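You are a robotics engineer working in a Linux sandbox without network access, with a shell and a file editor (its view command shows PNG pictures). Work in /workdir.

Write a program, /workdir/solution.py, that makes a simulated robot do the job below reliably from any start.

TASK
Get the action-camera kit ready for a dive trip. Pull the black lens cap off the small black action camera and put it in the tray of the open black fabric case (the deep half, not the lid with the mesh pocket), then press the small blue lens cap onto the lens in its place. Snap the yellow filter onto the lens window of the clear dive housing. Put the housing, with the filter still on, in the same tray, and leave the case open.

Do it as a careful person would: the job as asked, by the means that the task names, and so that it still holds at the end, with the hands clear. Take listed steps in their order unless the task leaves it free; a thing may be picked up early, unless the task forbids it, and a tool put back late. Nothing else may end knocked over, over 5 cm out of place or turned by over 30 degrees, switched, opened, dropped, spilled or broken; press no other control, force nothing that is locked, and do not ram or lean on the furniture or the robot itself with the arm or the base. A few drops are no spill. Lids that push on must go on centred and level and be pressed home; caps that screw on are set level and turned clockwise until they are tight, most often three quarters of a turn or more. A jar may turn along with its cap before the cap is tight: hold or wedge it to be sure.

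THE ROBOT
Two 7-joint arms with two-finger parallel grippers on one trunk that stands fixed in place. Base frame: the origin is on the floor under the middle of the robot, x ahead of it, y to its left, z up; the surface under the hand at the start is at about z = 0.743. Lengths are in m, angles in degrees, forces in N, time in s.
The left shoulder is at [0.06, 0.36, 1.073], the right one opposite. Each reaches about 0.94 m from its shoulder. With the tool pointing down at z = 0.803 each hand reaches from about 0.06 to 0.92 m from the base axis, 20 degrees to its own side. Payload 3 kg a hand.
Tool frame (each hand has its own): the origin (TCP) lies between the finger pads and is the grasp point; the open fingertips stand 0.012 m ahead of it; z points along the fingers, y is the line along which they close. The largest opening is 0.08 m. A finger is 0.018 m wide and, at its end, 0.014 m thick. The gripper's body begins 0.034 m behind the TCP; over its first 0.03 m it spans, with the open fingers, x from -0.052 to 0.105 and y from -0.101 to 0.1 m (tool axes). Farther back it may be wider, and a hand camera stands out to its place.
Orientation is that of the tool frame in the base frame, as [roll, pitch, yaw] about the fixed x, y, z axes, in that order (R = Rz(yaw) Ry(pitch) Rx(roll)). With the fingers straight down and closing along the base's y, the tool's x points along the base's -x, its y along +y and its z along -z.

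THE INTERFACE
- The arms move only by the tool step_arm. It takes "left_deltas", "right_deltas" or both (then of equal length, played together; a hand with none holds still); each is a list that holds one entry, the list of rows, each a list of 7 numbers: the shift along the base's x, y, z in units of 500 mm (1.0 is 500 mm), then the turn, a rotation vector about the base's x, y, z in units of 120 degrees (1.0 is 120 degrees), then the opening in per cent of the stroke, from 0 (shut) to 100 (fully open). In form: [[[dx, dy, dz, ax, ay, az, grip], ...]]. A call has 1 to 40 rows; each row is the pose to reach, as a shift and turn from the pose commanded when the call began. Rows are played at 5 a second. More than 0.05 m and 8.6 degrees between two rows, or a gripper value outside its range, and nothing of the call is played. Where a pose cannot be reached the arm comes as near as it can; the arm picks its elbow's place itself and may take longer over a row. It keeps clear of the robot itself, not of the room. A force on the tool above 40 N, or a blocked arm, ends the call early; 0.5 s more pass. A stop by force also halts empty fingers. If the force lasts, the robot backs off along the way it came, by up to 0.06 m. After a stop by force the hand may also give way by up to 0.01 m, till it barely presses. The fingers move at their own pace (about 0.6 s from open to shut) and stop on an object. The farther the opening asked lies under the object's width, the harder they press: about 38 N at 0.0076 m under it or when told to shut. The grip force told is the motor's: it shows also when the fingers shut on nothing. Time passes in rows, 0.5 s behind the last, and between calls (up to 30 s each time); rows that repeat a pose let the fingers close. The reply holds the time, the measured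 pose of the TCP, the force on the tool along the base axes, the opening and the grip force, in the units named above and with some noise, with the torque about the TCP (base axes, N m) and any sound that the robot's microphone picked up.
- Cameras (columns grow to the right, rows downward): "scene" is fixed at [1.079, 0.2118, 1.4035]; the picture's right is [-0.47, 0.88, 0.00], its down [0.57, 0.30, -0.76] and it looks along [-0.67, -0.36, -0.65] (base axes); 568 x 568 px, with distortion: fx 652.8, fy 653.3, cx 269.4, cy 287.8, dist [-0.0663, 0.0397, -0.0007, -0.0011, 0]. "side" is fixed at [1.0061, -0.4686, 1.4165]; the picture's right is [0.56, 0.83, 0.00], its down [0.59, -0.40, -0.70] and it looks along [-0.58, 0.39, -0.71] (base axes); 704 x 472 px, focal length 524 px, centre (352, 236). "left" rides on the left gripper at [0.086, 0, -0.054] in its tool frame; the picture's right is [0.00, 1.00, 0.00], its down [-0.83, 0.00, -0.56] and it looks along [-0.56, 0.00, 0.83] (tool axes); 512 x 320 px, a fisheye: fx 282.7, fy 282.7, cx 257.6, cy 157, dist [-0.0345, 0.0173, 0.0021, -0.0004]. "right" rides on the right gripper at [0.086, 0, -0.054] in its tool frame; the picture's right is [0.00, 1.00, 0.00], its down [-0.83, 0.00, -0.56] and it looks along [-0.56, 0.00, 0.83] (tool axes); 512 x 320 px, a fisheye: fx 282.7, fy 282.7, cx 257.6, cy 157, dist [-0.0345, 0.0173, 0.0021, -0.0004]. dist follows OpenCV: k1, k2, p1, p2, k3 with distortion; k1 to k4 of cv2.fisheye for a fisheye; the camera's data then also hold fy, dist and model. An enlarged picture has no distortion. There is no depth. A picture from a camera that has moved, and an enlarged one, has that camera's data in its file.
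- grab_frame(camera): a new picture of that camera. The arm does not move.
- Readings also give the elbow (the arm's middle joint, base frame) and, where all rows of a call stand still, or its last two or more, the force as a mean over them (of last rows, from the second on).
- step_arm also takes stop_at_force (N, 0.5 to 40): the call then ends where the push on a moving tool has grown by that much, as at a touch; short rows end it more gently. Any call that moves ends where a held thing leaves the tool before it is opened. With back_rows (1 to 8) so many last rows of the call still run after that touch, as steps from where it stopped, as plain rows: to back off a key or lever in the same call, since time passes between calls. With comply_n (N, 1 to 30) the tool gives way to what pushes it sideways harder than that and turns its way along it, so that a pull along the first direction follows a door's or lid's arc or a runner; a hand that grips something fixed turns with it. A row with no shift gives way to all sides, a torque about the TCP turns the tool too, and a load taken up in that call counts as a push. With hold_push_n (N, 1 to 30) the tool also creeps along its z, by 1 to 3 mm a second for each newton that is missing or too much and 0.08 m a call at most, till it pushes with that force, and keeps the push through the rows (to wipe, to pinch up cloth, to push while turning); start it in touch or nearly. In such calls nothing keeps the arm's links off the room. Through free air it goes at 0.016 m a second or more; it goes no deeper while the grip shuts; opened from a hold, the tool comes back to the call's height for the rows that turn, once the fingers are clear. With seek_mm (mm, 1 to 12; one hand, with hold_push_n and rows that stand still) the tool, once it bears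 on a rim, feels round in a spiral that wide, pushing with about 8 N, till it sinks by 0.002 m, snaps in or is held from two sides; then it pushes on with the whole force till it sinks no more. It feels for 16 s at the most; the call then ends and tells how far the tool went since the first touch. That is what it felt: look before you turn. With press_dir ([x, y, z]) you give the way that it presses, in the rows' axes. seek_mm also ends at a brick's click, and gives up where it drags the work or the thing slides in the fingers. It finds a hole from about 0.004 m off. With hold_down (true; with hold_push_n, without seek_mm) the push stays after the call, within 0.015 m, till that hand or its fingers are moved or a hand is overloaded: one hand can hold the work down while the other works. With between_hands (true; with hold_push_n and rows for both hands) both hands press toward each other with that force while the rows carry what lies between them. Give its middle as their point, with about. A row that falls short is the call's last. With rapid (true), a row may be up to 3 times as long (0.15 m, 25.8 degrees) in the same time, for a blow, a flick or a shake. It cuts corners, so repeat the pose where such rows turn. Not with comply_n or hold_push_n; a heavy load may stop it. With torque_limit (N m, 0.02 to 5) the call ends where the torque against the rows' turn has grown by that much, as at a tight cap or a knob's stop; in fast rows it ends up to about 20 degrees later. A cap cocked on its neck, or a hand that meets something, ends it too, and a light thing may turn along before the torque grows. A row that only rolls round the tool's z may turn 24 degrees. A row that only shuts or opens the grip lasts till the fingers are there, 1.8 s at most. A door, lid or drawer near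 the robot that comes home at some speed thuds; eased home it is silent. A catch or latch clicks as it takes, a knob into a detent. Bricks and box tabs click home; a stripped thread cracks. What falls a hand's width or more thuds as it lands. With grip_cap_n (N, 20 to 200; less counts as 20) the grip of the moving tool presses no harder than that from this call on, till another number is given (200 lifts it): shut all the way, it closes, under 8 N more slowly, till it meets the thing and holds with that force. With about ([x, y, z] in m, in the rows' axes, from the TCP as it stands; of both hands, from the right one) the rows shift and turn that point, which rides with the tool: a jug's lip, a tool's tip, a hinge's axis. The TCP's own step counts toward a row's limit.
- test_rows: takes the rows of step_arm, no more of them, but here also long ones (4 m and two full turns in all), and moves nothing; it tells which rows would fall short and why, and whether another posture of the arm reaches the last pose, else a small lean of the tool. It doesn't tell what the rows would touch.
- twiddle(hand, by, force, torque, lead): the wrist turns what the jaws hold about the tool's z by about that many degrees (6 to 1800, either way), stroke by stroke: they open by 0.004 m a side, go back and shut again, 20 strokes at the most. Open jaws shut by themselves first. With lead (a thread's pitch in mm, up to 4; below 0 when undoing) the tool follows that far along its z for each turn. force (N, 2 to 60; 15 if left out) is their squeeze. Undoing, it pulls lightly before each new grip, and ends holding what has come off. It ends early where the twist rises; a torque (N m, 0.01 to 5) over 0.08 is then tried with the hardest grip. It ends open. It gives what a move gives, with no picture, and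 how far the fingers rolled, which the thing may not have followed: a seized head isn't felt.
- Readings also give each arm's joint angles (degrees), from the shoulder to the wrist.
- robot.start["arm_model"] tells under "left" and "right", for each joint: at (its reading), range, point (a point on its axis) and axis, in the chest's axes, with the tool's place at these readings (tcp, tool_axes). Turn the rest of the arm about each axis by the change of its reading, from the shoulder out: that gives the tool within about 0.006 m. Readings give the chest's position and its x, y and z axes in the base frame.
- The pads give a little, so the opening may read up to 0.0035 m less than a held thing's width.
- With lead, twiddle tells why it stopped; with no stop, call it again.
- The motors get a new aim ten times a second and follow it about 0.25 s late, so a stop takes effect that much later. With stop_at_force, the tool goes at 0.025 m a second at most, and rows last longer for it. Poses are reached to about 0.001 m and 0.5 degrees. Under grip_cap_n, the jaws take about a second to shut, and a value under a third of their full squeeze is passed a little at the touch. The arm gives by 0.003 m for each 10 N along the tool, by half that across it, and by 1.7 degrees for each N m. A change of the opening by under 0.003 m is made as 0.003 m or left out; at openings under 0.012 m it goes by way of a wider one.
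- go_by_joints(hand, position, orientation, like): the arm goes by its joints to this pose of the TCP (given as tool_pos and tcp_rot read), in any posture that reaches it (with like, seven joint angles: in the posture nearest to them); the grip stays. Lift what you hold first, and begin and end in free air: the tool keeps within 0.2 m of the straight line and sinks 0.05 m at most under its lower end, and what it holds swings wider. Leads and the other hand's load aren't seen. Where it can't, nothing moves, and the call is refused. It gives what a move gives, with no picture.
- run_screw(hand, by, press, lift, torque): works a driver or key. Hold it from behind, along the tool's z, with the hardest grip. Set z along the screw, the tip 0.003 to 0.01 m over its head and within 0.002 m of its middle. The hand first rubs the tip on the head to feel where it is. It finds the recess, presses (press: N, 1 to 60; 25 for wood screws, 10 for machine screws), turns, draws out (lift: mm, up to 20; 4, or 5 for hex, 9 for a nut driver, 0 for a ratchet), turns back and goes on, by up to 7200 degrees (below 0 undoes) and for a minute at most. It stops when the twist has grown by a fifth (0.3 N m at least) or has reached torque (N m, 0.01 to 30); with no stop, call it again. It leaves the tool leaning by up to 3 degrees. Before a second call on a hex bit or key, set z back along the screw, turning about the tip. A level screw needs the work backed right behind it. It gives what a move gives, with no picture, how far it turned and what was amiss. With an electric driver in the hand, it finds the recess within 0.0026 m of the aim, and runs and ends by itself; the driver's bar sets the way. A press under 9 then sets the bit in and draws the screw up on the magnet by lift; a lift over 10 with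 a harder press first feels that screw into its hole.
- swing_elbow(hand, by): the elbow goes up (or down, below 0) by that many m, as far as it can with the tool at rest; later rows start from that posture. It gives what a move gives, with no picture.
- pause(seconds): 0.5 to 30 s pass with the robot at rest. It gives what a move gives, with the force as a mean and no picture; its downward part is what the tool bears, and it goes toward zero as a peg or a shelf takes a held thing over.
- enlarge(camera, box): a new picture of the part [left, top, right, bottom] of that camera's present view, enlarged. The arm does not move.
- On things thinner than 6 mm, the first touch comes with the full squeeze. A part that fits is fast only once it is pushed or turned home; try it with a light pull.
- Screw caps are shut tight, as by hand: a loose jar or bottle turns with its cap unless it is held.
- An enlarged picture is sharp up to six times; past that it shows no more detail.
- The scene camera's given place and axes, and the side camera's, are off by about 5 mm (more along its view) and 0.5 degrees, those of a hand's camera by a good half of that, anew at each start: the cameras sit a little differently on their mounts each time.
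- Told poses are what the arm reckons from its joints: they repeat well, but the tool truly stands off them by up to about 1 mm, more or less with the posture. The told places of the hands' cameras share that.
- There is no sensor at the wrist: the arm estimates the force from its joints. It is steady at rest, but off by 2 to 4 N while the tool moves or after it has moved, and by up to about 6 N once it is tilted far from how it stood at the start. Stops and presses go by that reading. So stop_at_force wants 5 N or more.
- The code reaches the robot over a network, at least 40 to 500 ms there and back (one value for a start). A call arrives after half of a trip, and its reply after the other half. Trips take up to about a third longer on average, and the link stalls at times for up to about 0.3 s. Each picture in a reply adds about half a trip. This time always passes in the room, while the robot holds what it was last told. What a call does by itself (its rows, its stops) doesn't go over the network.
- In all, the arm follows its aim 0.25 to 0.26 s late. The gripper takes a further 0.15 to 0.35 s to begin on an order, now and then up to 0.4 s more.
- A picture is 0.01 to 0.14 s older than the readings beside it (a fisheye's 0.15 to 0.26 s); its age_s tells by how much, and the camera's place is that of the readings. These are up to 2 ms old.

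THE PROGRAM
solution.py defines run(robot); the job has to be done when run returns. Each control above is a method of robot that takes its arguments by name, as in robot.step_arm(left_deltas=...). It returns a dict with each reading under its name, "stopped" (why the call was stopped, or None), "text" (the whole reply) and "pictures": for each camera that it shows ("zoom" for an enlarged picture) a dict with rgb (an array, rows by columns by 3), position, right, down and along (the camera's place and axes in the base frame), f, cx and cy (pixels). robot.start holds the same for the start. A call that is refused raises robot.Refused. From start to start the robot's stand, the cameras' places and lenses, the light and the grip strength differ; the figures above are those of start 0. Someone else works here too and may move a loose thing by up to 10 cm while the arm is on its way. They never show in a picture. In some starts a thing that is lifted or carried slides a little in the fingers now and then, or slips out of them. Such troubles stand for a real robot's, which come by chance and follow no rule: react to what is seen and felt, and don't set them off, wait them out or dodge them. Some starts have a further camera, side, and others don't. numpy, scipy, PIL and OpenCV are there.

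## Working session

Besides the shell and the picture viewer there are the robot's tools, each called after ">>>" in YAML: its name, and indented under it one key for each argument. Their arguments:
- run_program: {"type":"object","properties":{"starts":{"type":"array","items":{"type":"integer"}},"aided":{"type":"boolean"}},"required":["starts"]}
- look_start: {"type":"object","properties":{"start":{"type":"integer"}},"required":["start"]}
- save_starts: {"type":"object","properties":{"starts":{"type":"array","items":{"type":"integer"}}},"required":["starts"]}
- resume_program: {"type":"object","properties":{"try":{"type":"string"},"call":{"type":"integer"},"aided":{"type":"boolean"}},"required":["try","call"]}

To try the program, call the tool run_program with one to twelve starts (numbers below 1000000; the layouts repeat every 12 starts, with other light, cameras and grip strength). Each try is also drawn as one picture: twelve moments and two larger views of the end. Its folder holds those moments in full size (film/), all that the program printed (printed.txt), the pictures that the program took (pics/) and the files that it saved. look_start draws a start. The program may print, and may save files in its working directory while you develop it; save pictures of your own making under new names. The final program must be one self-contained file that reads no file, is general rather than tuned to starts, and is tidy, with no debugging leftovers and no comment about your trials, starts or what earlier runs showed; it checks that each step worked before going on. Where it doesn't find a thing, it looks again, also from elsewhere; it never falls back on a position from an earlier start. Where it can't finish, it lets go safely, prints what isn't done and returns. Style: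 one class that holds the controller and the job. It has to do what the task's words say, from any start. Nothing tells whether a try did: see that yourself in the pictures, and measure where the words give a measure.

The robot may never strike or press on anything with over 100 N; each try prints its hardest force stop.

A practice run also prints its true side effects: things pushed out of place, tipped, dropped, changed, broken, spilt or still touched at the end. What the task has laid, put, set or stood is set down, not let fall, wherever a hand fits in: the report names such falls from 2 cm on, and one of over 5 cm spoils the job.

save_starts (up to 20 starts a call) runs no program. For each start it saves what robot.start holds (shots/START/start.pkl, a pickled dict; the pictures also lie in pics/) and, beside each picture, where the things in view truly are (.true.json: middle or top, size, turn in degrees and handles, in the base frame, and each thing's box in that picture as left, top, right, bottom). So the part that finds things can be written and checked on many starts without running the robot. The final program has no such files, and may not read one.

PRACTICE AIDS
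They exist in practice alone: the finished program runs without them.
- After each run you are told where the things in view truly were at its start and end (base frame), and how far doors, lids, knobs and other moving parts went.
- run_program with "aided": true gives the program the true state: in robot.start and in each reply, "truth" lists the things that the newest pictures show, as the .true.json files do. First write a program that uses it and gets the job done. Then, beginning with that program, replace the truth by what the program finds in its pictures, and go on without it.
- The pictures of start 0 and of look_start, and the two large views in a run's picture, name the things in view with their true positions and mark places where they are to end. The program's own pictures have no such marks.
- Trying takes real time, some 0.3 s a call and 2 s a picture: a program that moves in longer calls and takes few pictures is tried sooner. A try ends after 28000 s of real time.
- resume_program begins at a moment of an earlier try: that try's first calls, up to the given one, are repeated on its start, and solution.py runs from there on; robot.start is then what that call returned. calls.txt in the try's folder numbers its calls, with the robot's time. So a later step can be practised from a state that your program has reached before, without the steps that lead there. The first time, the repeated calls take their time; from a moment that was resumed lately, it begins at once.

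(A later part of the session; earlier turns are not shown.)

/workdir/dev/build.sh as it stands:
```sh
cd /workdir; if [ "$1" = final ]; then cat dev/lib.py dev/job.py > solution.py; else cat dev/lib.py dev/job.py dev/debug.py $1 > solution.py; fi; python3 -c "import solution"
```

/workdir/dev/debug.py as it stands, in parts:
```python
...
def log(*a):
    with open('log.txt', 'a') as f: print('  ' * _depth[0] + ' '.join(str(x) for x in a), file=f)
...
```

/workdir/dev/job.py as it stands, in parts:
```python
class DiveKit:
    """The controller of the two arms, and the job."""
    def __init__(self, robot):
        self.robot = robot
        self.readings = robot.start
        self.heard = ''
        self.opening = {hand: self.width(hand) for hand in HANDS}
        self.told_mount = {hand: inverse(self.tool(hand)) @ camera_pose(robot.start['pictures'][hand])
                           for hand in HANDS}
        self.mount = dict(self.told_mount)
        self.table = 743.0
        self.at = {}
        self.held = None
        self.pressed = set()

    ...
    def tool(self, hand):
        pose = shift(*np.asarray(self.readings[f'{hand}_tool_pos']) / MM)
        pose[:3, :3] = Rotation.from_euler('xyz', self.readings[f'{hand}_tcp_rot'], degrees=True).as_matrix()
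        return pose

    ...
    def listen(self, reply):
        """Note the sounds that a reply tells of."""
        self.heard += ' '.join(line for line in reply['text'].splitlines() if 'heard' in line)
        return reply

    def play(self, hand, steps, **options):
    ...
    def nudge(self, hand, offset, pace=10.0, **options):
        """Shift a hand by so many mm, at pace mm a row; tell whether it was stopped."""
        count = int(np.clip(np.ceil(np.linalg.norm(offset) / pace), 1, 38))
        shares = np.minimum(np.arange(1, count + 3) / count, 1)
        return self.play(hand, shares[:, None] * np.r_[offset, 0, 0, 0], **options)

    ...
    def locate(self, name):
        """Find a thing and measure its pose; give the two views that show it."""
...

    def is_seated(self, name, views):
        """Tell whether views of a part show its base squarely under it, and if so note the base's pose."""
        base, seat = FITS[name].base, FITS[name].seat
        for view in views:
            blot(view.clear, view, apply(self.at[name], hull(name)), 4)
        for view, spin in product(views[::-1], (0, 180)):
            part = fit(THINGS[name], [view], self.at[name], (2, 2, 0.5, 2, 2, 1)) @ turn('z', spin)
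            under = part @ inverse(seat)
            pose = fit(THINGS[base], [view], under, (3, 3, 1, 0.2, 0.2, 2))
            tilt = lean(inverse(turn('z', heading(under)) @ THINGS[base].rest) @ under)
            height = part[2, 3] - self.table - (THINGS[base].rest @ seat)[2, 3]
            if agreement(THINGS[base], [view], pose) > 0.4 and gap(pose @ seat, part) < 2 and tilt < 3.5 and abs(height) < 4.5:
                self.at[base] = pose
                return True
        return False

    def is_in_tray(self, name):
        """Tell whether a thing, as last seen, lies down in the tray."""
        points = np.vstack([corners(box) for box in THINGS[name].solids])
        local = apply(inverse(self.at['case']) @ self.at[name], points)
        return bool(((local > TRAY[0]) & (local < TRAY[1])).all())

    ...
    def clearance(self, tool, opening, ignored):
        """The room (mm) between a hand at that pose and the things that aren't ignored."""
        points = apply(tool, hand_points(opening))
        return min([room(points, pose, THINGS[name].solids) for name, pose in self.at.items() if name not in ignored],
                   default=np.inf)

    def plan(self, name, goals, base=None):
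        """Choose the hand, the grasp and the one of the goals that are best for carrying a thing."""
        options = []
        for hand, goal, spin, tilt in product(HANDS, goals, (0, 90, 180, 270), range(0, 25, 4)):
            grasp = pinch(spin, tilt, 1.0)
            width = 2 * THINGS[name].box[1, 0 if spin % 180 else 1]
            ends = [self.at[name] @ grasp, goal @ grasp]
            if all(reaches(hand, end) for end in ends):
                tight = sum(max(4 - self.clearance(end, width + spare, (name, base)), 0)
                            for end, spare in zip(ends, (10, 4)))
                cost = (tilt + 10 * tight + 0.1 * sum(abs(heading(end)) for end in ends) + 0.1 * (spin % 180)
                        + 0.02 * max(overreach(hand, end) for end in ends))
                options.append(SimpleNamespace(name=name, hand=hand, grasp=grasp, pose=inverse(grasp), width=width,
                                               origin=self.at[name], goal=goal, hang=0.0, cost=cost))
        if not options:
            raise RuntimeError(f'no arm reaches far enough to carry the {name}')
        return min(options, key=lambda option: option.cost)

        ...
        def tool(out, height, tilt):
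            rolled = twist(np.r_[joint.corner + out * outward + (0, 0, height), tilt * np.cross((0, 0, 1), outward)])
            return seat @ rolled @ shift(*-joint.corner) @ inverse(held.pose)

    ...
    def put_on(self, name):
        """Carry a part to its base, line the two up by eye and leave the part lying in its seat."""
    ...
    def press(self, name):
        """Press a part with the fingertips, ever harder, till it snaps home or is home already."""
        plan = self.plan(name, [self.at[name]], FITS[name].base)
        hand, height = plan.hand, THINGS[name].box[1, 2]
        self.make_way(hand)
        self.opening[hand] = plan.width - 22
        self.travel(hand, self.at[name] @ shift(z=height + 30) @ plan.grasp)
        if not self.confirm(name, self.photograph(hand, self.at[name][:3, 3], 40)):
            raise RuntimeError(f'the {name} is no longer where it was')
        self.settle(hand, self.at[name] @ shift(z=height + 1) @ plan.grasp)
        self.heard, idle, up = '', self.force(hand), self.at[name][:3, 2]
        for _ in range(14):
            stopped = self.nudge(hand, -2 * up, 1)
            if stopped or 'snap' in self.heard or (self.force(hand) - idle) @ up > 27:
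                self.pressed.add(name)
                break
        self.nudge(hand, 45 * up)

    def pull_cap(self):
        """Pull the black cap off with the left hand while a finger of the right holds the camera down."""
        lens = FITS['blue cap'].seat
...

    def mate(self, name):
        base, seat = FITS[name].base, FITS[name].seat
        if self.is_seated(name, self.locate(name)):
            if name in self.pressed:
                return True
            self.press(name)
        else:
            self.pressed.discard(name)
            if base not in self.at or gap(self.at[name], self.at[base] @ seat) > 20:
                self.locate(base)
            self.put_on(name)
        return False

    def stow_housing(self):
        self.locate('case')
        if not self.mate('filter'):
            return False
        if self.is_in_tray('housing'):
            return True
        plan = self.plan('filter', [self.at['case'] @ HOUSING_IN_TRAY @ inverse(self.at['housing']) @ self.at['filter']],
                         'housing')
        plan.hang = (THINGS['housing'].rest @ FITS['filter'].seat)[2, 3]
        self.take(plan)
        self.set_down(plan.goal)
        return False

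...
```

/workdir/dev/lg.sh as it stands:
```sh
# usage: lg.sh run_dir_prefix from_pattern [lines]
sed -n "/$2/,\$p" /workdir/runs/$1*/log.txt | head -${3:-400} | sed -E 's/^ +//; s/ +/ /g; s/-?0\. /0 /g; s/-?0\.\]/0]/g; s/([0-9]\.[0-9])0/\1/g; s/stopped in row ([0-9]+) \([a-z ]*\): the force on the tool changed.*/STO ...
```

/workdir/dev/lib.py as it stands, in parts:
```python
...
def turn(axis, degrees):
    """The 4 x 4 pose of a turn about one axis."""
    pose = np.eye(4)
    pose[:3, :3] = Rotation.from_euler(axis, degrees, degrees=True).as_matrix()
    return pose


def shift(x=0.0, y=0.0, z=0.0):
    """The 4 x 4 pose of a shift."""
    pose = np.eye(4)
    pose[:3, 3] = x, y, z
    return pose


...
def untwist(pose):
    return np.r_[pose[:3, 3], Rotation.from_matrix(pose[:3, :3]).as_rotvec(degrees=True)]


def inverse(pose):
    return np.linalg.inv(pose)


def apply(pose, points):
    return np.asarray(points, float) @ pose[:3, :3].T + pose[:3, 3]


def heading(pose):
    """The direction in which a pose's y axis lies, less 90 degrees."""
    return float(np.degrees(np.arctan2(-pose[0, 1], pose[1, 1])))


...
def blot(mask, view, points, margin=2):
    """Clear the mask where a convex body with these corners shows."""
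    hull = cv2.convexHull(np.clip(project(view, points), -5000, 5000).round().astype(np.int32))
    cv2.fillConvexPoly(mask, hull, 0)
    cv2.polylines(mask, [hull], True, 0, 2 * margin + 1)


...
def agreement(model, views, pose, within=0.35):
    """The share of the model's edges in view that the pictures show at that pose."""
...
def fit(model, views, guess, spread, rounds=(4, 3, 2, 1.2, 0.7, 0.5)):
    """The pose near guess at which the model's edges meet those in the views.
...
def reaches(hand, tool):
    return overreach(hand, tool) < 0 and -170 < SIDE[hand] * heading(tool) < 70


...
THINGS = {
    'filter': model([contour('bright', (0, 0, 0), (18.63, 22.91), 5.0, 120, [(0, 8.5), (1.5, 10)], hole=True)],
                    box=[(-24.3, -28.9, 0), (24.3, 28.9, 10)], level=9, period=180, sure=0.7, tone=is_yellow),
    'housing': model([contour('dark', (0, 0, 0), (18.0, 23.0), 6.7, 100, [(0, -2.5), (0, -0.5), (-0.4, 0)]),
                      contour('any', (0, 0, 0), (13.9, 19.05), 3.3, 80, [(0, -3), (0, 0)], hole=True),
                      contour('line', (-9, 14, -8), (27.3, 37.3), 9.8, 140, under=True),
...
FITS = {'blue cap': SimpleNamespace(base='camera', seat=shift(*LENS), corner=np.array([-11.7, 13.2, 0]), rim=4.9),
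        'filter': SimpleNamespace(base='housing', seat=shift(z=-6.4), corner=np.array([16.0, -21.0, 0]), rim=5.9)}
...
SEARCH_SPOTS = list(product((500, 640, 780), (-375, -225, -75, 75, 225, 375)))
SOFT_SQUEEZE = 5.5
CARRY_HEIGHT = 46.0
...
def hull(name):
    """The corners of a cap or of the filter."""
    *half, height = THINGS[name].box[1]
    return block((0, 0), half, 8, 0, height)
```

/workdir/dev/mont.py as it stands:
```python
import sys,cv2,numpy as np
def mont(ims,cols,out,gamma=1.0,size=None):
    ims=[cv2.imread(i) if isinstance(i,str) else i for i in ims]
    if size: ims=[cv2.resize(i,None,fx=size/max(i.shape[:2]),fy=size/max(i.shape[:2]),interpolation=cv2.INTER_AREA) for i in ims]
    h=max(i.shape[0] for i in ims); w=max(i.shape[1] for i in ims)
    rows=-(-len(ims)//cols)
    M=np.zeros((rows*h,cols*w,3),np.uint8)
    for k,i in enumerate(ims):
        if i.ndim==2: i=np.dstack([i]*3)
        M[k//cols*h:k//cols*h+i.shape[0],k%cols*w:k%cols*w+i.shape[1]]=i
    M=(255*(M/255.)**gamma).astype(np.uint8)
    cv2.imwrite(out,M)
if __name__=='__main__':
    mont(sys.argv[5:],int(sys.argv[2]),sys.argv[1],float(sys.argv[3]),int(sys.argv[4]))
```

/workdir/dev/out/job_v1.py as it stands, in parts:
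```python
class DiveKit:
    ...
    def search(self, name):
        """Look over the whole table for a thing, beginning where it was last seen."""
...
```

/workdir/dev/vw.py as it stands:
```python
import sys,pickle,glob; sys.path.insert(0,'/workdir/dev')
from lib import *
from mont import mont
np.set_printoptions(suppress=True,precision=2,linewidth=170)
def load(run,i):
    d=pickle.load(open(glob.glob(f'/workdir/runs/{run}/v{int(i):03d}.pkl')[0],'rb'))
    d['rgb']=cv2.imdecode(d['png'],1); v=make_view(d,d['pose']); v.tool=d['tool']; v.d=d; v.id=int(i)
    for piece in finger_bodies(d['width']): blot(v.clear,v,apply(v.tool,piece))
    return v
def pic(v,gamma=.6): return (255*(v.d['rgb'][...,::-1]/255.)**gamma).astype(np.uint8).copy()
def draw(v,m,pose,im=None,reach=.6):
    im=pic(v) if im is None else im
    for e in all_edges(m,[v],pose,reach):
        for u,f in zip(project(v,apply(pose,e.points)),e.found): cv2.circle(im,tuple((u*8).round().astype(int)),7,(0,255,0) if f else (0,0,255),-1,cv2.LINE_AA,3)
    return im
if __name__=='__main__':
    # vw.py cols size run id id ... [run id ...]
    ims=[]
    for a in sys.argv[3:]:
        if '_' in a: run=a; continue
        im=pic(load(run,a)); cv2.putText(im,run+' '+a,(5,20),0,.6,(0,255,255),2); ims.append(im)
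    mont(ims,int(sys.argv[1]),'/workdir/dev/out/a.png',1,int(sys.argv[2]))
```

```bash
cd /workdir && grep -n "slipped" runs/019_start3/log.txt | head -3; n=$(grep -n "slipped" runs/019_start3/log.txt | head -1 | cut -d: -f1); sed -n "$((n-16)),$((n+2))p" runs/019_start3/log.txt | sed -E 's/^ +//; s/ +/ /g' | cut -c1-190; grep -n "left the" runs/019_start3/calls.txt | head
```

```text
547:      !! RuntimeError the blue cap slipped out of the fingers
548:    !! RuntimeError the blue cap slipped out of the fingers
549:  !! RuntimeError the blue cap slipped out of the fingers
< plan ns(name=blue cap,hand=right,grasp=(0.00 -0.00 13.00 | h180.00 t-0.00,0.00),goal=(624.68 -253.96 762.56 | h172.75 t-4.33,0.19),cost=-2.8556331439657576)
> take ns(name=blue cap,hand=right,grasp=(0.00 -0.00 13.00 | h180.00 t-0.00,0.00),goal=(624.68 -253.96 762.56 | h172.75 t-4.33,0.19),cost=-2.8556331439657576)
#239 t448 r [-20. 0.3 -0.3 -0. -0.6 -7.1] -> (624.10 -255.00 823.60 | h-7.30 t-0.30,0.10) F [2.0, 0.5, -2.1] w45.6/45 g 0.1 
#240 view 55 right
fit blue cap [55] (624.33 -254.04 764.82 | h172.65 t-0.54,-0.12) d [ 0.49 -0.12 0.22 -0. 0.04 -0.12] agree [0.75]
> settle right (624.21 -254.05 777.82 | h-7.35 t-0.54,0.12)
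#241 t452 r [ 0.1 0.9 -45.8 -0. -0.2 -0.1] stop_at_force -> (624.20 -254.20 777.90 | h-7.20 t-0.30,-0.00) F [-0.4, -1.2, 1.9] w45.6/45 g 0.0 
#242 view 56 right
fit blue cap [56] (623.91 -254.07 764.45 | h172.61 t-0.55,-0.12) d [ 0.42 0.08 -0.37 -0. 0.01 -0.04] agree [0.66]
#243 t455 r [0. 0. 0. 0. 0. 0.] -> (624.20 -254.00 778.00 | h-7.20 t-0.70,-0.20) F [-0.7, -0.8, 2.1] w34.7/30 g 37.3 
#244 t457 r [ 0. 0. 15. 0. -0. 0.] -> (624.10 -253.80 792.80 | h-7.20 t-0.60,-0.20) F [-0.2, 0.1, -1.6] w34.5/30 g 36.8 
#245 t458 r [11.5 -1.3 16.1 -0.6 -3.4 0.1] -> (635.60 -254.90 809.30 | h-7.20 t-4.10,-0.00) F [-0.3, -1.2, -1.8] w34.5/30 g 36.5 
#246 view 57 right
fit model [57] (636.74 -255.40 793.81 | h-7.30 t6.54,0.14) d [ 0.49 0.02 -2.27 0.02 -2.22 0.13] agree [1.0]
fit camera [57] (628.88 -270.07 763.09 | h-7.49 t4.35,-0.19) d [-0.17 -0.2 0.02 -0.02 -0.02 -0.24] agree [0.87]
> settle right (623.17 -253.84 788.24 | h-7.44 t-1.88,-0.32)
!! RuntimeError the blue cap slipped out of the fingers
!! RuntimeError the blue cap slipped out of the fingers
!! RuntimeError the blue cap slipped out of the fingers
```

```bash
cd /workdir && sed -n '244,250p' runs/019_start3/calls.txt | cut -c1-330; python3 dev/vw.py 4 300 019_start3 53 54 57 58 019_start5 29 30 015_start2 41 42 2>&1 | tail -2; grep -n "view\|^ *> " runs/015_start2/log.txt | sed 's/  */ /g' | cut -c1-60 | sed -n '55,100p' | tr '\n' ';'
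```

```text
244 456.6 s step_arm
245 457.9 s step_arm
246 458.4 s enlarge
247 460.9 s step_arm
248 462.3 s step_arm
249 464.9 s step_arm
250 466.3 s step_arm
189: > settle right (649.22 -112.27 784.48 | h1.49 t-3.94,-0;203: #143 view 26 right;204:> mate left filter housing;205: > locate left housing;209: #147 view 27 left;212: #149 view 28 left;215: > locate left filter;217: #151 view 29 left;221: #154 view 30 left;224: > plan filter [(629.95 54.63 766.27 | h5.00 t-0.07,-0.0;226: > take ns(name=filter,hand=left,grasp=(-0.00 0.00 13.00;231: > settle left (598.06 206.40 746.25 | h4.95 t0.26,0.16);233: #160 view 31 left;238: #164 view 32 left;242: #166 view 33 left;247: #169 view 34 left;249: > settle left (630.48 54.64 788.38 | h4.70 t0.11,-0.03);268: #188 view 35 left;270: > release [0,0,50];273: #192 view 36 left;274: > press left (630.31 54.63 791.34 | h4.85 t-0.06,-0.05);276: > settle left (630.31 54.63 793.34 | h4.85 t-0.06,-0.05;287: #203 view 37 left;288:> stow_housing;289: > locate right case;292: #206 view 38 right;295: #208 view 39 right;298: > plan filter [(796.71 -19.62 770.11 | h15.18 t-0.00,0.;300: > take ns(name=filter,hand=right,grasp=(2.70 0.00 14.00;303: > settle right (633.01 54.85 779.34 | h4.85 t-8.06,-0.0;304: #211 view 40 right;307: > set_down (796.71 -19.62 770.11 | h15.18 t-0.00,0.00) ;310: > settle right (799.97 -18.83 824.51 | h15.26 t-7.74,-0;314: > release;317: > locate right case;320: #222 view 41 right;323: #224 view 42 right;
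```

View /workdir/dev/out/a.png

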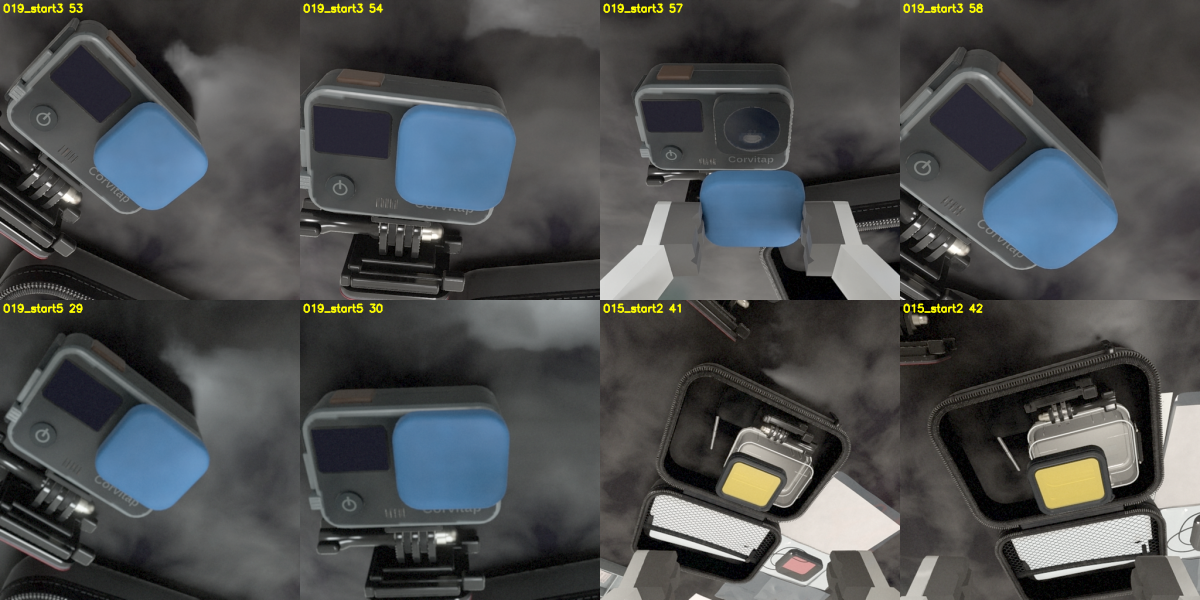

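```bash
cd /workdir && cat > dev/t11.py <<'E'
from vw import *
import copy
def rel(name,views,guess):
    base,seat=FITS[name].base,FITS[name].seat
    part=fit(THINGS[name],views,guess,(3,3,3,8,8,3),(3,2,1.2,.7,.5))
    bare=[copy.deepcopy(v) for v in views]
    for v in bare: blot(v.clear,v,apply(part,hull(name)),4)
    best=None
    for spin in (0,180):
        level=turn('z',heading(part)+spin)@THINGS[base].rest; level[:3,3]=part[:3,3]
        pose=fit(THINGS[base],bare,level@inverse(seat),(3,3,3,.3,.3,3))
        a=agreement(THINGS[base],bare,pose)
        if best is None or a>best[0]: best=(a,untwist(inverse(pose@seat)@part@turn('z',spin)),agreement(THINGS[name],views,part))
    return '%s a%.2f %.2f'%(best[1].round(1),best[0],best[2])
if __name__=='__main__':
  for run,ids in (('019_start5',range(29,66,6)),('019_start3',range(29,54,6))):
    for i in ids:
        vs=[load(run,i),load(run,i+1)]
        g=vs[0].d['at']['blue cap']
        print(run[-1],i,rel('blue cap',vs,g),'|',rel('blue cap',vs[:1],g),'|',rel('blue cap',vs[1:],g))
  v=load('015_start2',26); print(v.d['at'].keys())
  print(rel('blue cap',[v],v.d['at']['camera']@FITS['blue cap'].seat@shift(z=3)))
  for i in (36,37,40):
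    v=load('015_start2',i); print(i,rel('filter',[v],v.d['at']['housing']@FITS['filter'].seat))
E
cd dev && python3 t11.py | sed 's/  */ /g'
```

```text
5 29 [-0.3 0. 2.1 0.9 0.7 -0.3] a0.84 1.00 | [-0.4 -0.1 2.2 1.3 0.9 -0.2] a0.85 1.00 | [-0.2 -0. 2.1 -0. 1. -0.6] a0.83 1.00
5 35 [-0.2 -0.2 1.9 0.5 0.7 0. ] a0.84 1.00 | [-0.4 -0.2 2.2 1.2 0.8 0.2] a0.83 1.00 | [-0.2 -0.1 2. 0. 0.9 -0.2] a0.85 1.00
5 41 [-0.1 0. 2.1 1.2 0.8 0.2] a0.83 0.99 | [-0.2 -0. 2.3 1.2 0.8 0.4] a0.84 0.99 | [-0. 0.1 2.1 0.1 0.9 -0.1] a0.84 1.00
5 47 [-0.4 -0.2 2.1 1. 0.6 0. ] a0.85 1.00 | [-0.5 -0.3 2.2 1.2 0.7 0.1] a0.84 1.00 | [-0.3 -0.2 2. -0. 0.9 -0.3] a0.83 1.00
5 53 [-0.1 -0.1 2. 0.7 0.2 0.8] a0.85 1.00 | [-0.3 -0.2 2.2 1.3 0.8 1. ] a0.86 1.00 | [-0.1 -0.1 2. -0.1 0.8 0.5] a0.86 1.00
5 59 [-0.4 0.1 2.2 1.4 0.7 -0.5] a0.77 0.99 | [-0.3 0.1 2.2 1.3 0.8 -0.3] a0.88 0.99 | [-0.1 0.1 2. 0.1 1. -0.8] a0.84 1.00
5 65 [-0.2 0.1 2.1 1.3 -0.1 0.7] a0.83 1.00 | [-0.3 -0.2 2.4 1.3 1. 0.8] a0.85 0.99 | [ 0. -0.1 1.9 0. 0.7 0.2] a0.87 1.00
3 29 [-0.5 0.6 1.6 0. -0.5 -0.1] a0.90 1.00 | [-0.8 0.3 2.2 0.5 0.4 0.1] a0.91 1.00 | [-0.4 0.4 1.6 0.2 0.6 -0. ] a0.92 1.00
3 35 [-0.3 -0. 1.8 0.5 0. 0. ] a0.89 1.00 | [-0.4 -0.1 2.1 0.7 0.5 0. ] a0.89 1.00 | [-0. -0.2 1.6 0.2 0.6 -0.1] a0.91 1.00
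3 41 [-0.1 -0. 2. 0.3 0.8 1. ] a0.90 1.00 | [-0.3 -0.1 2.3 0.6 0.5 1.1] a0.90 1.00 | [ 0.1 -0. 1.6 0.1 0.5 0.8] a0.93 1.00
3 47 [-0.2 0.2 1.9 0.7 -0.2 0. ] a0.89 1.00 | [-0.3 0. 2.1 0.7 0.5 -0.1] a0.89 1.00 | [ 0.1 -0. 1.6 0.3 0.4 -0.2] a0.92 1.00
3 53 [ 0.3 0.3 1.4 -0.1 -0.8 -0.3] a0.90 1.00 | [-0.1 0.1 2.2 0.7 0.5 0.1] a0.90 1.00 | [ 0.3 0.1 1.6 0.3 0.4 -0.1] a0.92 1.00
dict_keys(['filter', 'housing', 'camera', 'case', 'blue cap', 'black cap'])
[-0. 1.9 3.4 -3.3 -0.3 -0.4] a0.84 1.00
36 [-0. -0.3 1.7 -0.1 0.2 -0.4] a0.86 1.00
37 [-0.2 -0. 0.6 -0. 0.2 -0.3] a0.88 1.00
40 [-0.6 0.1 0.6 0.1 -0.3 -0.3] a0.38 0.97
```

```bash
cd /workdir && python3 - <<'E'
import re
s=open('dev/job.py').read()
a=s.index("    def is_seated(self, name, views):"); b=s.index("    def is_in_tray")
s=s[:a]+'''    def seating(self, name, views):
        """A part's shift and turn from its seat, or None if these views of it don't show its base under it."""
        base, seat = FITS[name].base, FITS[name].seat
        if self.at[name][2, 3] < self.table + 15:
            return None
        part = self.at[name] = fit(THINGS[name], views, self.at[name], (3, 3, 3, 8, 8, 3))
        for view in views:
            blot(view.clear, view, apply(part, hull(name)), 4)
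        for spin in (0, 180):
            under = shift(*part[:3, 3]) @ turn('z', heading(part) + spin) @ shift(*-THINGS[base].rest[:3, 3])
            pose = fit(THINGS[base], views, under @ THINGS[base].rest @ inverse(seat), (3, 3, 3, 1, 1, 3))
            if max(agreement(THINGS[base], [view], pose, 0.6) for view in views) > 0.5:
                self.at[base] = pose
                return untwist(inverse(pose @ seat) @ part @ turn('z', spin))
        return None

'''+s[b:]
a=s.index("    def mate(self, name):"); b=s.index("    def stow_housing")
s=s[:a]+'''    def mate(self, name):
        offset = self.seating(name, self.locate(name))
        if offset is None or (np.abs(offset) > IN_SEAT).any():
            self.snapped.discard(name)
            if offset is None:
                self.locate(FITS[name].base)
            self.put_on(name)
        elif name in self.snapped:
            return True
        elif self.press(name) or offset[2] < 0.9:
            self.snapped.add(name)
        return False

'''+s[b:]
s=s.replace("self.pressed = set()","self.snapped = set()")
s=s.replace('''till it snaps home or is home already."""''','''till it snaps home; tell whether it did."""''')
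s=s.replace('''                self.pressed.add(name)
                break
        self.nudge(hand, 45 * up)
''','''                break
        self.nudge(hand, 45 * up)
        return 'snap' in self.heard
''')
open('dev/job.py','w').write(s)
s=open('dev/lib.py').read()
s=s.replace("SOFT_SQUEEZE = 5.5","IN_SEAT = (1.4, 1.4, 2.9, 3, 3, 4)\nSOFT_SQUEEZE = 5.5")
open('dev/lib.py','w').write(s)
E
cat > dev/sm.py <<'E'
# one line of key events for each start of a run
import sys,glob,re
for d in sorted(glob.glob(f'/workdir/runs/{sys.argv[1]}*'),key=lambda d:(d.split('/')[-1][:3],int(d.split('start')[-1]))):
    ev=[];t=''
    for l in open(d+'/log.txt'):
        s=l.strip(); e=None
        m=re.match(r'#(\d+) t(\d+)',s)
        if m: t=m.group(0)
        if 'heard' in s:
            f=re.search(r'F \[.*?, .*?, (.*?)\]',s); e=s.split('heard:')[1].strip()[:30]+(f'@{float(f.group(1)):.0f}N' if f else '')
        elif s.startswith('!!'): e='!'+t.split()[0]+s[15:90]
        elif s.startswith('< seating'): e='seat'+re.sub(r'\s+',' ',re.sub(r'(\.\d)\d',r'\1',s[9:])).replace('[ ','[').strip()
        elif s.startswith('detect') and 'None' in s: e='no-'+s[7:].split(' [')[0].replace(' ','')
        elif re.match(r'> (put_on|stow_housing|turn_over|stow_cap|pull_cap|fetch|level|upright|poke)',s): e=s[2:].replace(' cap','')[:16]
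        elif s.startswith('< hook_on False'): e='nohook'
        elif s.startswith('< calibrate False'): e='nocal'
        elif s.startswith(('Traceback','NOTE')): e=s[:60]
        elif 'passed its' in s or 'blocked' in s: e='FORCE'+t.split()[0]
        if e:
            if ev and ev[-1][0]==e: ev[-1][1]+=1
            else: ev.append([e,1])
    print(d.split('/')[-1][4:],t,';'.join(e+(f'*{n}' if n>1 and e[0]!='!' else '') for e,n in ev)[:int(sys.argv[2]) if len(sys.argv)>2 else 700])
E
sh dev/build.sh
```

```text
(no output)
```

>>> run_program:
  starts: [5,6,7]
  aided: true

```text
start 5: the program ran to its end; ended at 455 s after 256 calls; force stops 0; side effects: none; picture: runs/020_start5/film.png
truly, at the start (base frame, m): action camera middle [0.676, -0.094, 0.767], turned -88.0 degrees; clear dive housing middle [0.628, 0.102, 0.772], turned -85.0 degrees; black storage case tray top [0.796, 0.001, 0.755], turned -75.0 degrees; camera power button middle [0.686, -0.114, 0.777], slid to -0.0 (shut 0.0, open 0.001); camera battery door middle [0.676, -0.128, 0.763], turned to 0.2 degrees (shut 0.0, open 90.0); black lens cap middle [0.666, -0.078, 0.781], turned -88.0 degrees; mount thumb screw middle [0.711, -0.116, 0.766], turned to 0.0 degrees (shut 0.0, open 180.0); tilting camera mount middle [0.708, -0.093, 0.766], turned -88.0 degrees; housing thumb screw middle [0.597, 0.114, 0.766], turned to 0.0 degrees (shut 0.0, open 180.0); mount buckle middle [0.723, -0.094, 0.767], turned to 0.0 degrees (shut 0.0, open 50.0); housing buckle middle [0.588, 0.088, 0.766], turned to 0.0 degrees (shut 0.0, open -50.0); fitted adhesive base middle [0.73, -0.092, 0.768], turned -91.0 degrees; housing latch middle [0.632, 0.145, 0.763], turned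 to -0.0 degrees (shut 0.0, open 80.0); yellow dive filter middle [0.615, 0.242, 0.755], turned -85.0 degrees; thumb screw middle [0.782, -0.252, 0.756], turned -55.0 degrees; housing record button middle [0.666, 0.122, 0.766], slid to -0.0 (shut 0.0, open 0.003)
truly, at the end (base frame, m): action camera middle [0.679, -0.097, 0.767], turned -87.0 degrees; clear dive housing middle [0.625, 0.104, 0.772], turned -86.0 degrees; black storage case tray top [0.796, 0.0, 0.755], turned -76.0 degrees; parcel scale tare button middle [0.686, 0.644, 0.769], slid to -0.0 (shut 0.0, open 0.002); blue storage case zip middle [0.758, 0.391, 0.776], slid to 0.104 (shut 0.104, open 0.0)
truly, parts that move: camera power button slides from 0 (shut) to 1 (open) mm: -0 at the start, -0 to -0 on the way, -0 at the end; camera battery door turns from 0 (shut) to 90 (open) degrees: 0.2 at the start, 0.2 to 0.2 on the way, 0.2 at the end; mount thumb screw turns from 0 (shut) to 180 (open) degrees: 0 at the start, 0 to 0 on the way, 0 at the end; housing thumb screw turns from 0 (shut) to 180 (open) degrees: 0 at the start, 0 to 0 on the way, 0 at the end; mount buckle turns from 0 (shut) to 50 (open) degrees: 0 at the start, 0 to 0.1 on the way, 0.1 at the end; housing buckle turns from 0 (shut) to -50 (open) degrees: 0 at the start, 0 to 0 on the way, 0 at the end; housing latch turns from 0 (shut) to 80 (open) degrees: -0 at the start, -0 to -0 on the way, -0 at the end; housing record button slides from 0 (shut) to 3 (open) mm: -0 at the start, -0 to -0 on the way, -0 at the end
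Not done: put the housing in the tray (the left hand does not get to where it is needed).

start 6: the program ran to its end; ended at 430 s after 244 calls; force stops 0; side effects: none; picture: runs/020_start6/film.png
truly, at the start (base frame, m): action camera middle [0.619, -0.26, 0.753], turned -98.0 degrees; clear dive housing middle [0.603, -0.059, 0.758], turned -95.0 degrees; black storage case tray top [0.753, -0.186, 0.741], turned -84.0 degrees; yellow dive filter middle [0.613, 0.081, 0.741], turned -95.0 degrees; blue storage case zip middle [0.778, 0.205, 0.762], slid to 0.104 (shut 0.104, open 0.0); blue storage case lid middle [0.85, 0.246, 0.795], turned to -0.0 degrees (shut 0.0, open 180.0); black lens cap middle [0.612, -0.243, 0.767], turned -98.0 degrees; housing latch middle [0.615, -0.018, 0.749], turned to -0.0 degrees (shut 0.0, open 80.0); camera power button middle [0.625, -0.282, 0.764], slid to -0.0 (shut 0.0, open 0.001); camera record button middle [0.593, -0.274, 0.748], slid to -0.0 (shut 0.0, open 0.001); camera battery door middle [0.614, -0.294, 0.75], turned to 0.2 degrees (shut 0.0, open 90.0); housing record button middle [0.645, -0.045, 0.752], slid to -0.0 (shut 0.0, open 0.003); blue storage case middle [0.85, 0.246, 0.754], turned -99.0 degrees; mount thumb screw middle [0.651, -0.287, 0.752], turned to 0.0 degrees (shut 0.0, open 180.0); housing thumb screw middle [0.575, -0.043, 0.752], turned to 0.0 degrees (shut 0.0, open 180.0); tilting camera mount middle [0.651, -0.264, 0.752], turned -98.0 degrees
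truly, at the end (base frame, m): action camera middle [0.62, -0.262, 0.753], turned -98.0 degrees; clear dive housing middle [0.755, -0.16, 0.764], turned -84.0 degrees; black storage case tray top [0.753, -0.186, 0.741], turned -85.0 degrees; camera battery door middle [0.615, -0.296, 0.75], turned to 0.2 degrees (shut 0.0, open 90.0); camera record button middle [0.594, -0.276, 0.748], slid to -0.0 (shut 0.0, open 0.001); camera power button middle [0.627, -0.284, 0.763], slid to -0.0 (shut 0.0, open 0.001); thumb screw middle [0.699, -0.433, 0.743], turned -65.0 degrees; blue lens cap middle [0.614, -0.246, 0.767], turned -98.0 degrees; mount thumb screw middle [0.652, -0.29, 0.752], turned to 0.0 degrees (shut 0.0, open 180.0); tilting camera mount middle [0.653, -0.267, 0.752], turned -98.0 degrees; parcel scale tare button middle [0.748, 0.466, 0.755], slid to -0.0 (shut 0.0, open 0.002); mount buckle middle [0.667, -0.27, 0.753], turned to 0.1 degrees (shut 0.0, open 50.0); fitted adhesive base middle [0.674, -0.269, 0.754], turned -101.0 degrees; camera battery middle [0.752, -0.561, 0.741], turned -120.0 degrees; camera battery middle [0.786, -0.499, 0.741], turned -81.0 degrees; magenta dive filter middle [0.741, -0.682, 0.741], turned -87.0 degrees
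truly, parts that move: blue storage case zip slides from 104 (shut) to 0 (open) mm: 104 at the start, 104 to 104 on the way, 104 at the end; blue storage case lid turns from 0 (shut) to 180 (open) degrees: -0 at the start, -0 to -0 on the way, -0 at the end; housing latch turns from 0 (shut) to 80 (open) degrees: -0 at the start, -0 to -0 on the way, -0 at the end; camera power button slides from 0 (shut) to 1 (open) mm: -0 at the start, -0 to -0 on the way, -0 at the end; camera record button slides from 0 (shut) to 1 (open) mm: -0 at the start, -0 to -0 on the way, -0 at the end; camera battery door turns from 0 (shut) to 90 (open) degrees: 0.2 at the start, 0.2 to 0.2 on the way, 0.2 at the end; housing record button slides from 0 (shut) to 3 (open) mm: -0 at the start, -0 to -0 on the way, -0 at the end; mount thumb screw turns from 0 (shut) to 180 (open) degrees: 0 at the start, 0 to 0 on the way, 0 at the end

start 7: the program ran to its end; ended at 427 s after 285 calls; force stops 0; side effects: none; picture: runs/020_start7/film.png
truly, at the start (base frame, m): action camera middle [0.623, -0.159, 0.751], turned -90.0 degrees; clear dive housing middle [0.583, 0.038, 0.757], turned -88.0 degrees; black storage case tray top [0.747, -0.069, 0.739], turned -77.0 degrees; camera power button middle [0.632, -0.18, 0.762], slid to -0.0 (shut 0.0, open 0.001); camera battery door middle [0.622, -0.193, 0.748], turned to 0.2 degrees (shut 0.0, open 90.0); thumb screw middle [0.723, -0.321, 0.741], turned -58.0 degrees; yellow dive filter middle [0.575, 0.179, 0.739], turned -88.0 degrees; camera record button middle [0.599, -0.176, 0.746], slid to -0.0 (shut 0.0, open 0.001); mount thumb screw middle [0.658, -0.182, 0.751], turned to 0.0 degrees (shut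 0.0, open 180.0); black lens cap middle [0.614, -0.143, 0.765], turned -90.0 degrees; tilting camera mount middle [0.655, -0.159, 0.75], turned -90.0 degrees; mount buckle middle [0.67, -0.161, 0.751], turned to 0.0 degrees (shut 0.0, open 50.0); fitted adhesive base middle [0.677, -0.159, 0.752], turned -93.0 degrees; housing latch middle [0.589, 0.081, 0.747], turned to -0.0 degrees (shut 0.0, open 80.0); housing thumb screw middle [0.552, 0.051, 0.75], turned to 0.0 degrees (shut 0.0, open 180.0); housing buckle middle [0.543, 0.026, 0.75], turned to 0.0 degrees (shut 0.0, open -50.0)
truly, at the end (base frame, m): action camera middle [0.626, -0.161, 0.751], turned -90.0 degrees; clear dive housing middle [0.583, 0.038, 0.757], turned -87.0 degrees; black storage case tray top [0.747, -0.069, 0.739], turned -77.0 degrees; parcel scale tare button middle [0.662, 0.577, 0.753], slid to -0.0 (shut 0.0, open 0.002); blue storage case zip middle [0.724, 0.322, 0.76], slid to 0.104 (shut 0.104, open 0.0); thumb screw middle [0.723, -0.321, 0.741], turned -58.0 degrees; parcel scale middle [0.746, 0.636, 0.743], turned -88.0 degrees; camera battery door middle [0.625, -0.195, 0.748], turned to 0.2 degrees (shut 0.0, open 90.0); camera record button middle [0.602, -0.178, 0.746], slid to -0.0 (shut 0.0, open 0.001); camera power button middle [0.635, -0.182, 0.762], slid to -0.0 (shut 0.0, open 0.001); blue storage case lid middle [0.791, 0.372, 0.793], turned to -0.0 degrees (shut 0.0, open 180.0)
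truly, parts that move: camera power button slides from 0 (shut) to 1 (open) mm: -0 at the start, -0 to -0 on the way, -0 at the end; camera battery door turns from 0 (shut) to 90 (open) degrees: 0.2 at the start, 0.2 to 0.2 on the way, 0.2 at the end; camera record button slides from 0 (shut) to 1 (open) mm: -0 at the start, -0 to -0 on the way, -0 at the end; mount thumb screw turns from 0 (shut) to 180 (open) degrees: 0 at the start, 0 to 0 on the way, 0 at the end; mount buckle turns from 0 (shut) to 50 (open) degrees: 0 at the start, 0 to 0.1 on the way, 0.1 at the end; housing latch turns from 0 (shut) to 80 (open) degrees: -0 at the start, -0 to -0 on the way, -0 at the end; housing thumb screw turns from 0 (shut) to 180 (open) degrees: 0 at the start, 0 to 0 on the way, 0 at the end; housing buckle turns from 0 (shut) to -50 (open) degrees: 0 at the start, 0 to 0 on the way, 0 at the end
Not done: snap the filter onto the housing; put the housing in the tray (something is in the left hand's way).
```

```bash
cd /workdir && python3 dev/sm.py 020 1000
```

```text
start5 #256 t455 pull_cap;pop@-3N;stow_cap*2;put_on blue;seat[-0.8 -0.3 2.1 1.2 0.9 0.7 ];snap@11N;seat[-0.8 0.0 1.2 1.9 0.8 0.3];put_on filter;seat[0.1 0.2 1.3 -0.4 -0.4 0.3];snap@18N;seat[0.5 -0.3 -0.3 -0.5 -1.0 0.3];stow_housing;!#220 the left hand does not get to where it is needed;stow_housing;!#225 the left hand does not get to where it is needed;stow_housing;!#230 the left hand does not get to where it is needed;stow_housing;!#235 the left hand does not get to where it is needed;stow_housing;!#240 the left hand does not get to where it is needed;stow_housing;!#245 the left hand does not get to where it is needed;stow_housing;!#250 the left hand does not get to where it is needed;stow_housing;!#255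 the left hand does not get to where it is needed
start6 #244 t430 pull_cap;pop@27N;stow_cap*2;put_on blue;seat[-0.7 -0.6 2.3 0.8 1.8 0. ];snap@8N;seat[-0.5 -0.0 1.0 0.4 0.9 -0.1];put_on filter;seat[-0.3 -0.0 1.4 0.1 -0.1 0.3];snap@21N;seat[-0.0 -0.0 0.3 0.1 -0.0 0.3];stow_housing;seat[-0.0 0. 0.1 0.1 -0.3 0.4];stow_housing;seat[-0.1 -0.1 0.4 0.1 0.2 0.4]
start7 #284 t427 pull_cap;pop@-2N;stow_cap*2;put_on blue;seat[-0.1 -0.2 1.5 0.3 0.2 0.1 ];snap@14N;seat[-0.4 -0.1 0.6 0.6 0.9 0.3];put_on filter;!#177 the filter slipped out of the fingers;put_on filter;!#192 something is in the left hand's way;put_on filter;!#207 something is in the left hand's way;put_on filter;!#222 something is in the left hand's way;put_on filter;!#237 something is in the left hand's way;put_on filter;!#252 something is in the left hand's way;put_on filter;!#267 something is in the left hand's way;put_on filter;!#282 something is in the left hand's way
```

```bash
cd /workdir && sh dev/lg.sh 020_start5 "> stow_housing" 14 170; echo; sh dev/lg.sh 020_start7 "#174 " 48 190 | grep -v "^<\|^> loc"
```

```text
> stow_housing
> locate case
> measure case (794.95 1.14 784.86 | h14.31 t0.55,-0.62) 0
#216 t410 l [111.9 -71.6 81.7 0.1 0 -39.9] -> (736.3 43.1 902.4 | h-27.2 t0.1,-0.1) F [0.4 -0.2 -0.1] w35.5/36 g 0.0 left hand out of reach approached as far as the arm c
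#217 t411 l [ 36.1 -23. 26.6 0 -0.1 -12.8] -> (735.8 43.2 902.9 | h-27.2 t0.0,-0.0) F [0.8 -0.1 -0.3] w35.5/36 g 0.0 left hand out of reach approached as far as the arm c
#218 t412 l [ 36.6 -23.1 26.1 0 0 -12.8] -> (735.8 43.2 902.9 | h-27.2 t0.0,-0.0) F [0.8 -0.2 -0.4] w35.5/36 g 0.1 left hand out of reach approached as far as the arm can
#219 t413 l [ 36.6 -23.1 26.1 0 0 -12.8] -> (735.8 43.2 902.9 | h-27.2 t0.0,-0.0) F [0.7 -0.2 -0.4] w35.5/36 g 0.0 left hand out of reach approached as far as the arm can
#220 t414 l [ 36.6 -23.1 26.1 0 0 -12.8] -> (735.8 43.2 902.9 | h-27.2 t0.0,-0.0) F [0.8 0.0 -0.3] w35.5/36 g 0.2 left hand out of reach approached as far as the arm can:
!! RuntimeError the left hand does not get to where it is needed
!! RuntimeError the left hand does not get to where it is needed
!! RuntimeError the left hand does not get to where it is needed
> stow_housing
> locate case
> measure case (794.95 1.14 784.86 | h14.31 t0.55,-0.62) 0

#174 t288 l [-0.2 0.3 0.3 0 0 0 ] -> (575.2 178.3 746.8 | h2.4 t0.2,-0.1) F [-0.4 0.0 1.6] w67.7/68 g 0.1 
#175 view 39 left
fit filter [39] (575.25 178.33 734.76 | h2.35 t-0.22,-0.04) d [ 0.4 -0.28 0.64 0.01 0 0.02] agree [1.0]
#176 t290 l [0 0 0 0 0 0] -> (575.2 178.3 746.8 | h2.4 t0.2,-0.1) F [-0.5 0.0 1.4] w57.6/0 g 37.6 
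#177 t291 l [ 0 0 46.3 0 0 0 ] -> (574.8 178.6 793.5 | h2.5 t0.3,-0.1) F [0.9 0.9 -0.1] w57.6/0 g 38.5 
!! RuntimeError the filter slipped out of the fingers
!! RuntimeError the filter slipped out of the fingers
> mate filter
> measure filter (601.19 78.06 735.04 | h2.54 t0.0,0.0) 0
#178 t294 l [ 0 0 20.3 0 0 0 ] -> (601.4 78.5 825.2 | h2.5 t0.5,0.2) F [-0.1 0.1 -0.8] w0.0/0 g 28.8 
#179 t296 l [ 0.8 -1.2 0.6 -0.4 -0.4 -42.5] -> (602.3 76.9 825.6 | h-40.0 t0.2,0.2) F [1.5 -0.2 0.9] w0.0/0 g 27.7 
#180 view 40 left
detect filter [40] (590.67 119.96 734.71 | h2.43 t-0.02,-0.03) [1.0] 0.2s
#181 t298 l [ 4.6 43.1 -0.6 -0.3 -0.1 40 ] -> (607.1 120.1 825.3 | h0.2 t0.1,-0.2) F [-0.2 -0.1 0.6] w0.0/0 g 28.1 
#182 t299 l [ -0.2 -0.1 -26. 0.2 -0.1 -0.2] -> (606.2 119.9 799.3 | h0.1 t-0.4,0.1) F [-0.1 0.2 1.0] w0.0/0 g 27.5 
#183 view 41 left
fit filter [40 41] (590.89 120.5 733.66 | h2.44 t0.11,0.02) d [ 0.25 0.52 -1.06 0.05 -0.13 0.01] agree [0.54 0.53]
fit filter [40] (590.72 119.95 734.61 | h2.43 t0.07,-0.08) d [-0.2 -0.53 0.96 -0.11 0.04 -0.01] agree [1.0]
fit filter [41] (590.53 121.28 733.87 | h2.39 t-0.15,-0.02) d [-0.33 0.8 0.21 -0.05 0.26 -0.05] agree [1.0]
> seating filter [ns(id=40),ns(id=41)]
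> measure housing (600.71 25.33 773.8 | h2.45 t-0.24,0.14) 0
#184 t301 l [ 0 0 25.7 0 0 0 ] -> (606.2 119.5 825.0 | h0.1 t-0.4,0.1) F [0.0 -0.9 1.0] w0.0/0 g 27.7 
#185 t303 l [-16.6 -84.8 67. 0 0.4 -40.1] -> (589.7 34.6 891.9 | h-40.4 t0.1,-0.1) F [-0.8 0.1 -0.4] w0.0/0 g 27.7 
#186 view 42 left
detect housing [42] (600.65 25.43 773.56 | h2.44 t-0.01,0.08) [0.76] 1.5s
#187 t306 l [ 11.4 -9.2 -26.3 0.1 -0.1 40.4] -> (600.6 26.1 865.4 | h0.3 t0.0,0.1) F [2.4 -0.3 0.1] w0.0/0 g 28.1 
#188 view 43 left
fit housing [42 43] (600.67 25.39 773.66 | h2.39 t-0.07,-0.01) d [ 0.02 -0.05 0.1 -0.09 0.06 -0.05] agree [0.74 0.86]
fit housing [42] (600.65 25.43 773.54 | h2.48 t-0.1,0.31) d [-0.02 0.04 -0.13 0.31 0.02 0.09] agree [0.76]
fit housing [43] (600.67 25.33 773.81 | h2.36 t0.17,0.15) d [-0.01 -0.06 0.14 0.16 -0.25 -0.03] agree [0.87]
> put_on filter
> plan filter [(600.66 25.39 767.26 | h2.39 t-0.07,-0.01),(600.66 25.39 767.26 | h-177.61 t0.07,0.01)] housing
> take ns(name=filter,hand=left,grasp=(-0.0 0.0 13.0 | h-0.0 t-0.0,0.0),goal=(600.66 25.39 767.26 | h2.39 t-0.07,-0.01),cost=-2.5827751604538602)
#189 t308 l [ -9.7 94.4 -40.4 -0.1 -0.1 2.1] -> (591.6 121.0 825.7 | h2.4 t-0.2,0.2) F [0.3 0.4 -0.1] w68.2/68 g 0.0 
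#190 t309 l [ -0.7 -0.5 -34. -0.2 0.1 0 ] -> (590.5 119.4 790.7 | h2.3 t0.2,-0.1) F [-1.4 -0.4 1.2] w68.2/68 g 0.0 
#191 view 44 left
fit filter [44] (590.9 120.5 734.68 | h2.45 t0.1,0.03) d [0.01 0 1.03 0 0.01 0.01] agree [1.0]
> settle left (590.88 120.49 747.68 | h2.45 t-0.1,0.03)
#192 t311 l [ 0.4 1.1 -43. 0.1 -0.3 0.2] G -> (591.1 119.4 778.4 | h2.2 t-0.1,-0.4) F [0.9 0.4 1.0] w68.2/68 g 0.1 STOP6
!! RuntimeError something is in the left hand's way
!! RuntimeError something is in the left hand's way
```

```bash
cd /workdir && grep -m1 "out of reach" runs/020_start5/log.txt | sed 's/.*g 0.0//'; grep -h "out of reach" runs/*/log.txt | sed 's/.*out of reach//' | sed -E 's/[0-9.]+/N/g' | sort | uniq -c; python3 - <<'E'
import pickle,numpy as np
np.set_printoptions(suppress=True,precision=4,linewidth=170)
s=pickle.load(open('shots/0/start.pkl','rb'))
m=s['arm_model']; print(m.keys()); 
print(m['left'])
print([j['range'] for j in m['right']['joints']] if 'joints' in m['right'] else '')
E
```

```text
  left hand out of reach, approached as far as the arm can: row 5 (row 5: joint 1 at its end (1 is at the shoulder); short by 0.024 m and 6.0 degrees)
     88 , approached as far as the arm can: row N (row N: joint N at its end (N is at the shoulder); short by N m and N degrees)
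dict_keys(['left', 'right'])
{'at': [21.1, -8.41, 4.82, 135.17, 0.95, 53.23, 25.28], 'range': [[-164.0, 164.0], [-99.0, 99.0], [-164.0, 164.0], [6.0, 174.0], [-164.0, 164.0], [-33.0, 179.0], [-209.0, 119.0]], 'point': [[0.06, 0.36, 0.0], [0.06, 0.36, 0.0], [0.0169, 0.3766, 0.3126], [0.0903, 0.3409, 0.3246], [0.4123, 0.187, 0.1607], [0.4123, 0.187, 0.1607], [0.4918, 0.1493, 0.0537]], 'axis': [[0.0, 0.0, -1.0], [0.3599, 0.933, 0.0], [0.1364, -0.0526, -0.9893], [0.4363, 0.8997, 0.0123], [-0.7238, 0.3428, 0.5989], [0.4274, 0.9041, -0.001], [0.0006, 0.0008, 1.0]], 'slides': [False, False, False, False, False, False, False], 'tcp': [0.4917, 0.1492, -0.0463], 'tool_axes': [[-1.0, 0.0004, 0.0006], [0.0004, 1.0, -0.0008], [-0.0006, -0.0008, -1.0]]}
```

```bash
cd /workdir && python3 - <<'E'
s=open('dev/debug.py').read()
s=s.replace("""    return r
DiveKit.play = play""","""    with open('joints.txt', 'a') as f: print(_calls[0], hand[0], *self.tool(hand)[:3, 3].round().astype(int), round(heading(self.tool(hand))), *np.round(R[hand + '_joint angles']).astype(int), file=f)
    return r
DiveKit.play = play""")
open('dev/debug.py','w').write(s)
s=open('dev/job.py').read()
s=s.replace('''            ends = [self.at[name] @ grasp, goal @ grasp]
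            if all(reaches(hand, end) for end in ends):
                tight = sum(max(4 - self.clearance(end, width + spare, (name, base)), 0)
                            for end, spare in zip(ends, (10, 4)))
''','''            ends = [self.at[name] @ grasp, goal @ grasp]
            if all(reaches(hand, end) for end in ends):
                tight = sum(max(4 - self.clearance(end, width + spare, (name, base if end[2, 3] > self.table + 30 else None)), 0)
                            for end, spare in zip(ends, (10, 4)))
''')
open('dev/job.py','w').write(s)
E
sh dev/build.sh; python3 -c "
import pickle;s=pickle.load(open('/workdir/shots/0/start.pkl','rb'));print(list(s))"
```

```text
['stopped', 'text', 't', 'left_tool_pos', 'left_tcp_rot', 'left_force', 'left_wrist_torque', 'left_grip_width', 'left_finger_force', 'left_joint angles', 'left_elbow', 'right_tool_pos', 'right_tcp_rot', 'right_force', 'right_wrist_torque', 'right_grip_width', 'right_finger_force', 'right_joint angles', 'right_elbow', 'chest position', 'chest axes', 'pictures', 'arm_model']
```

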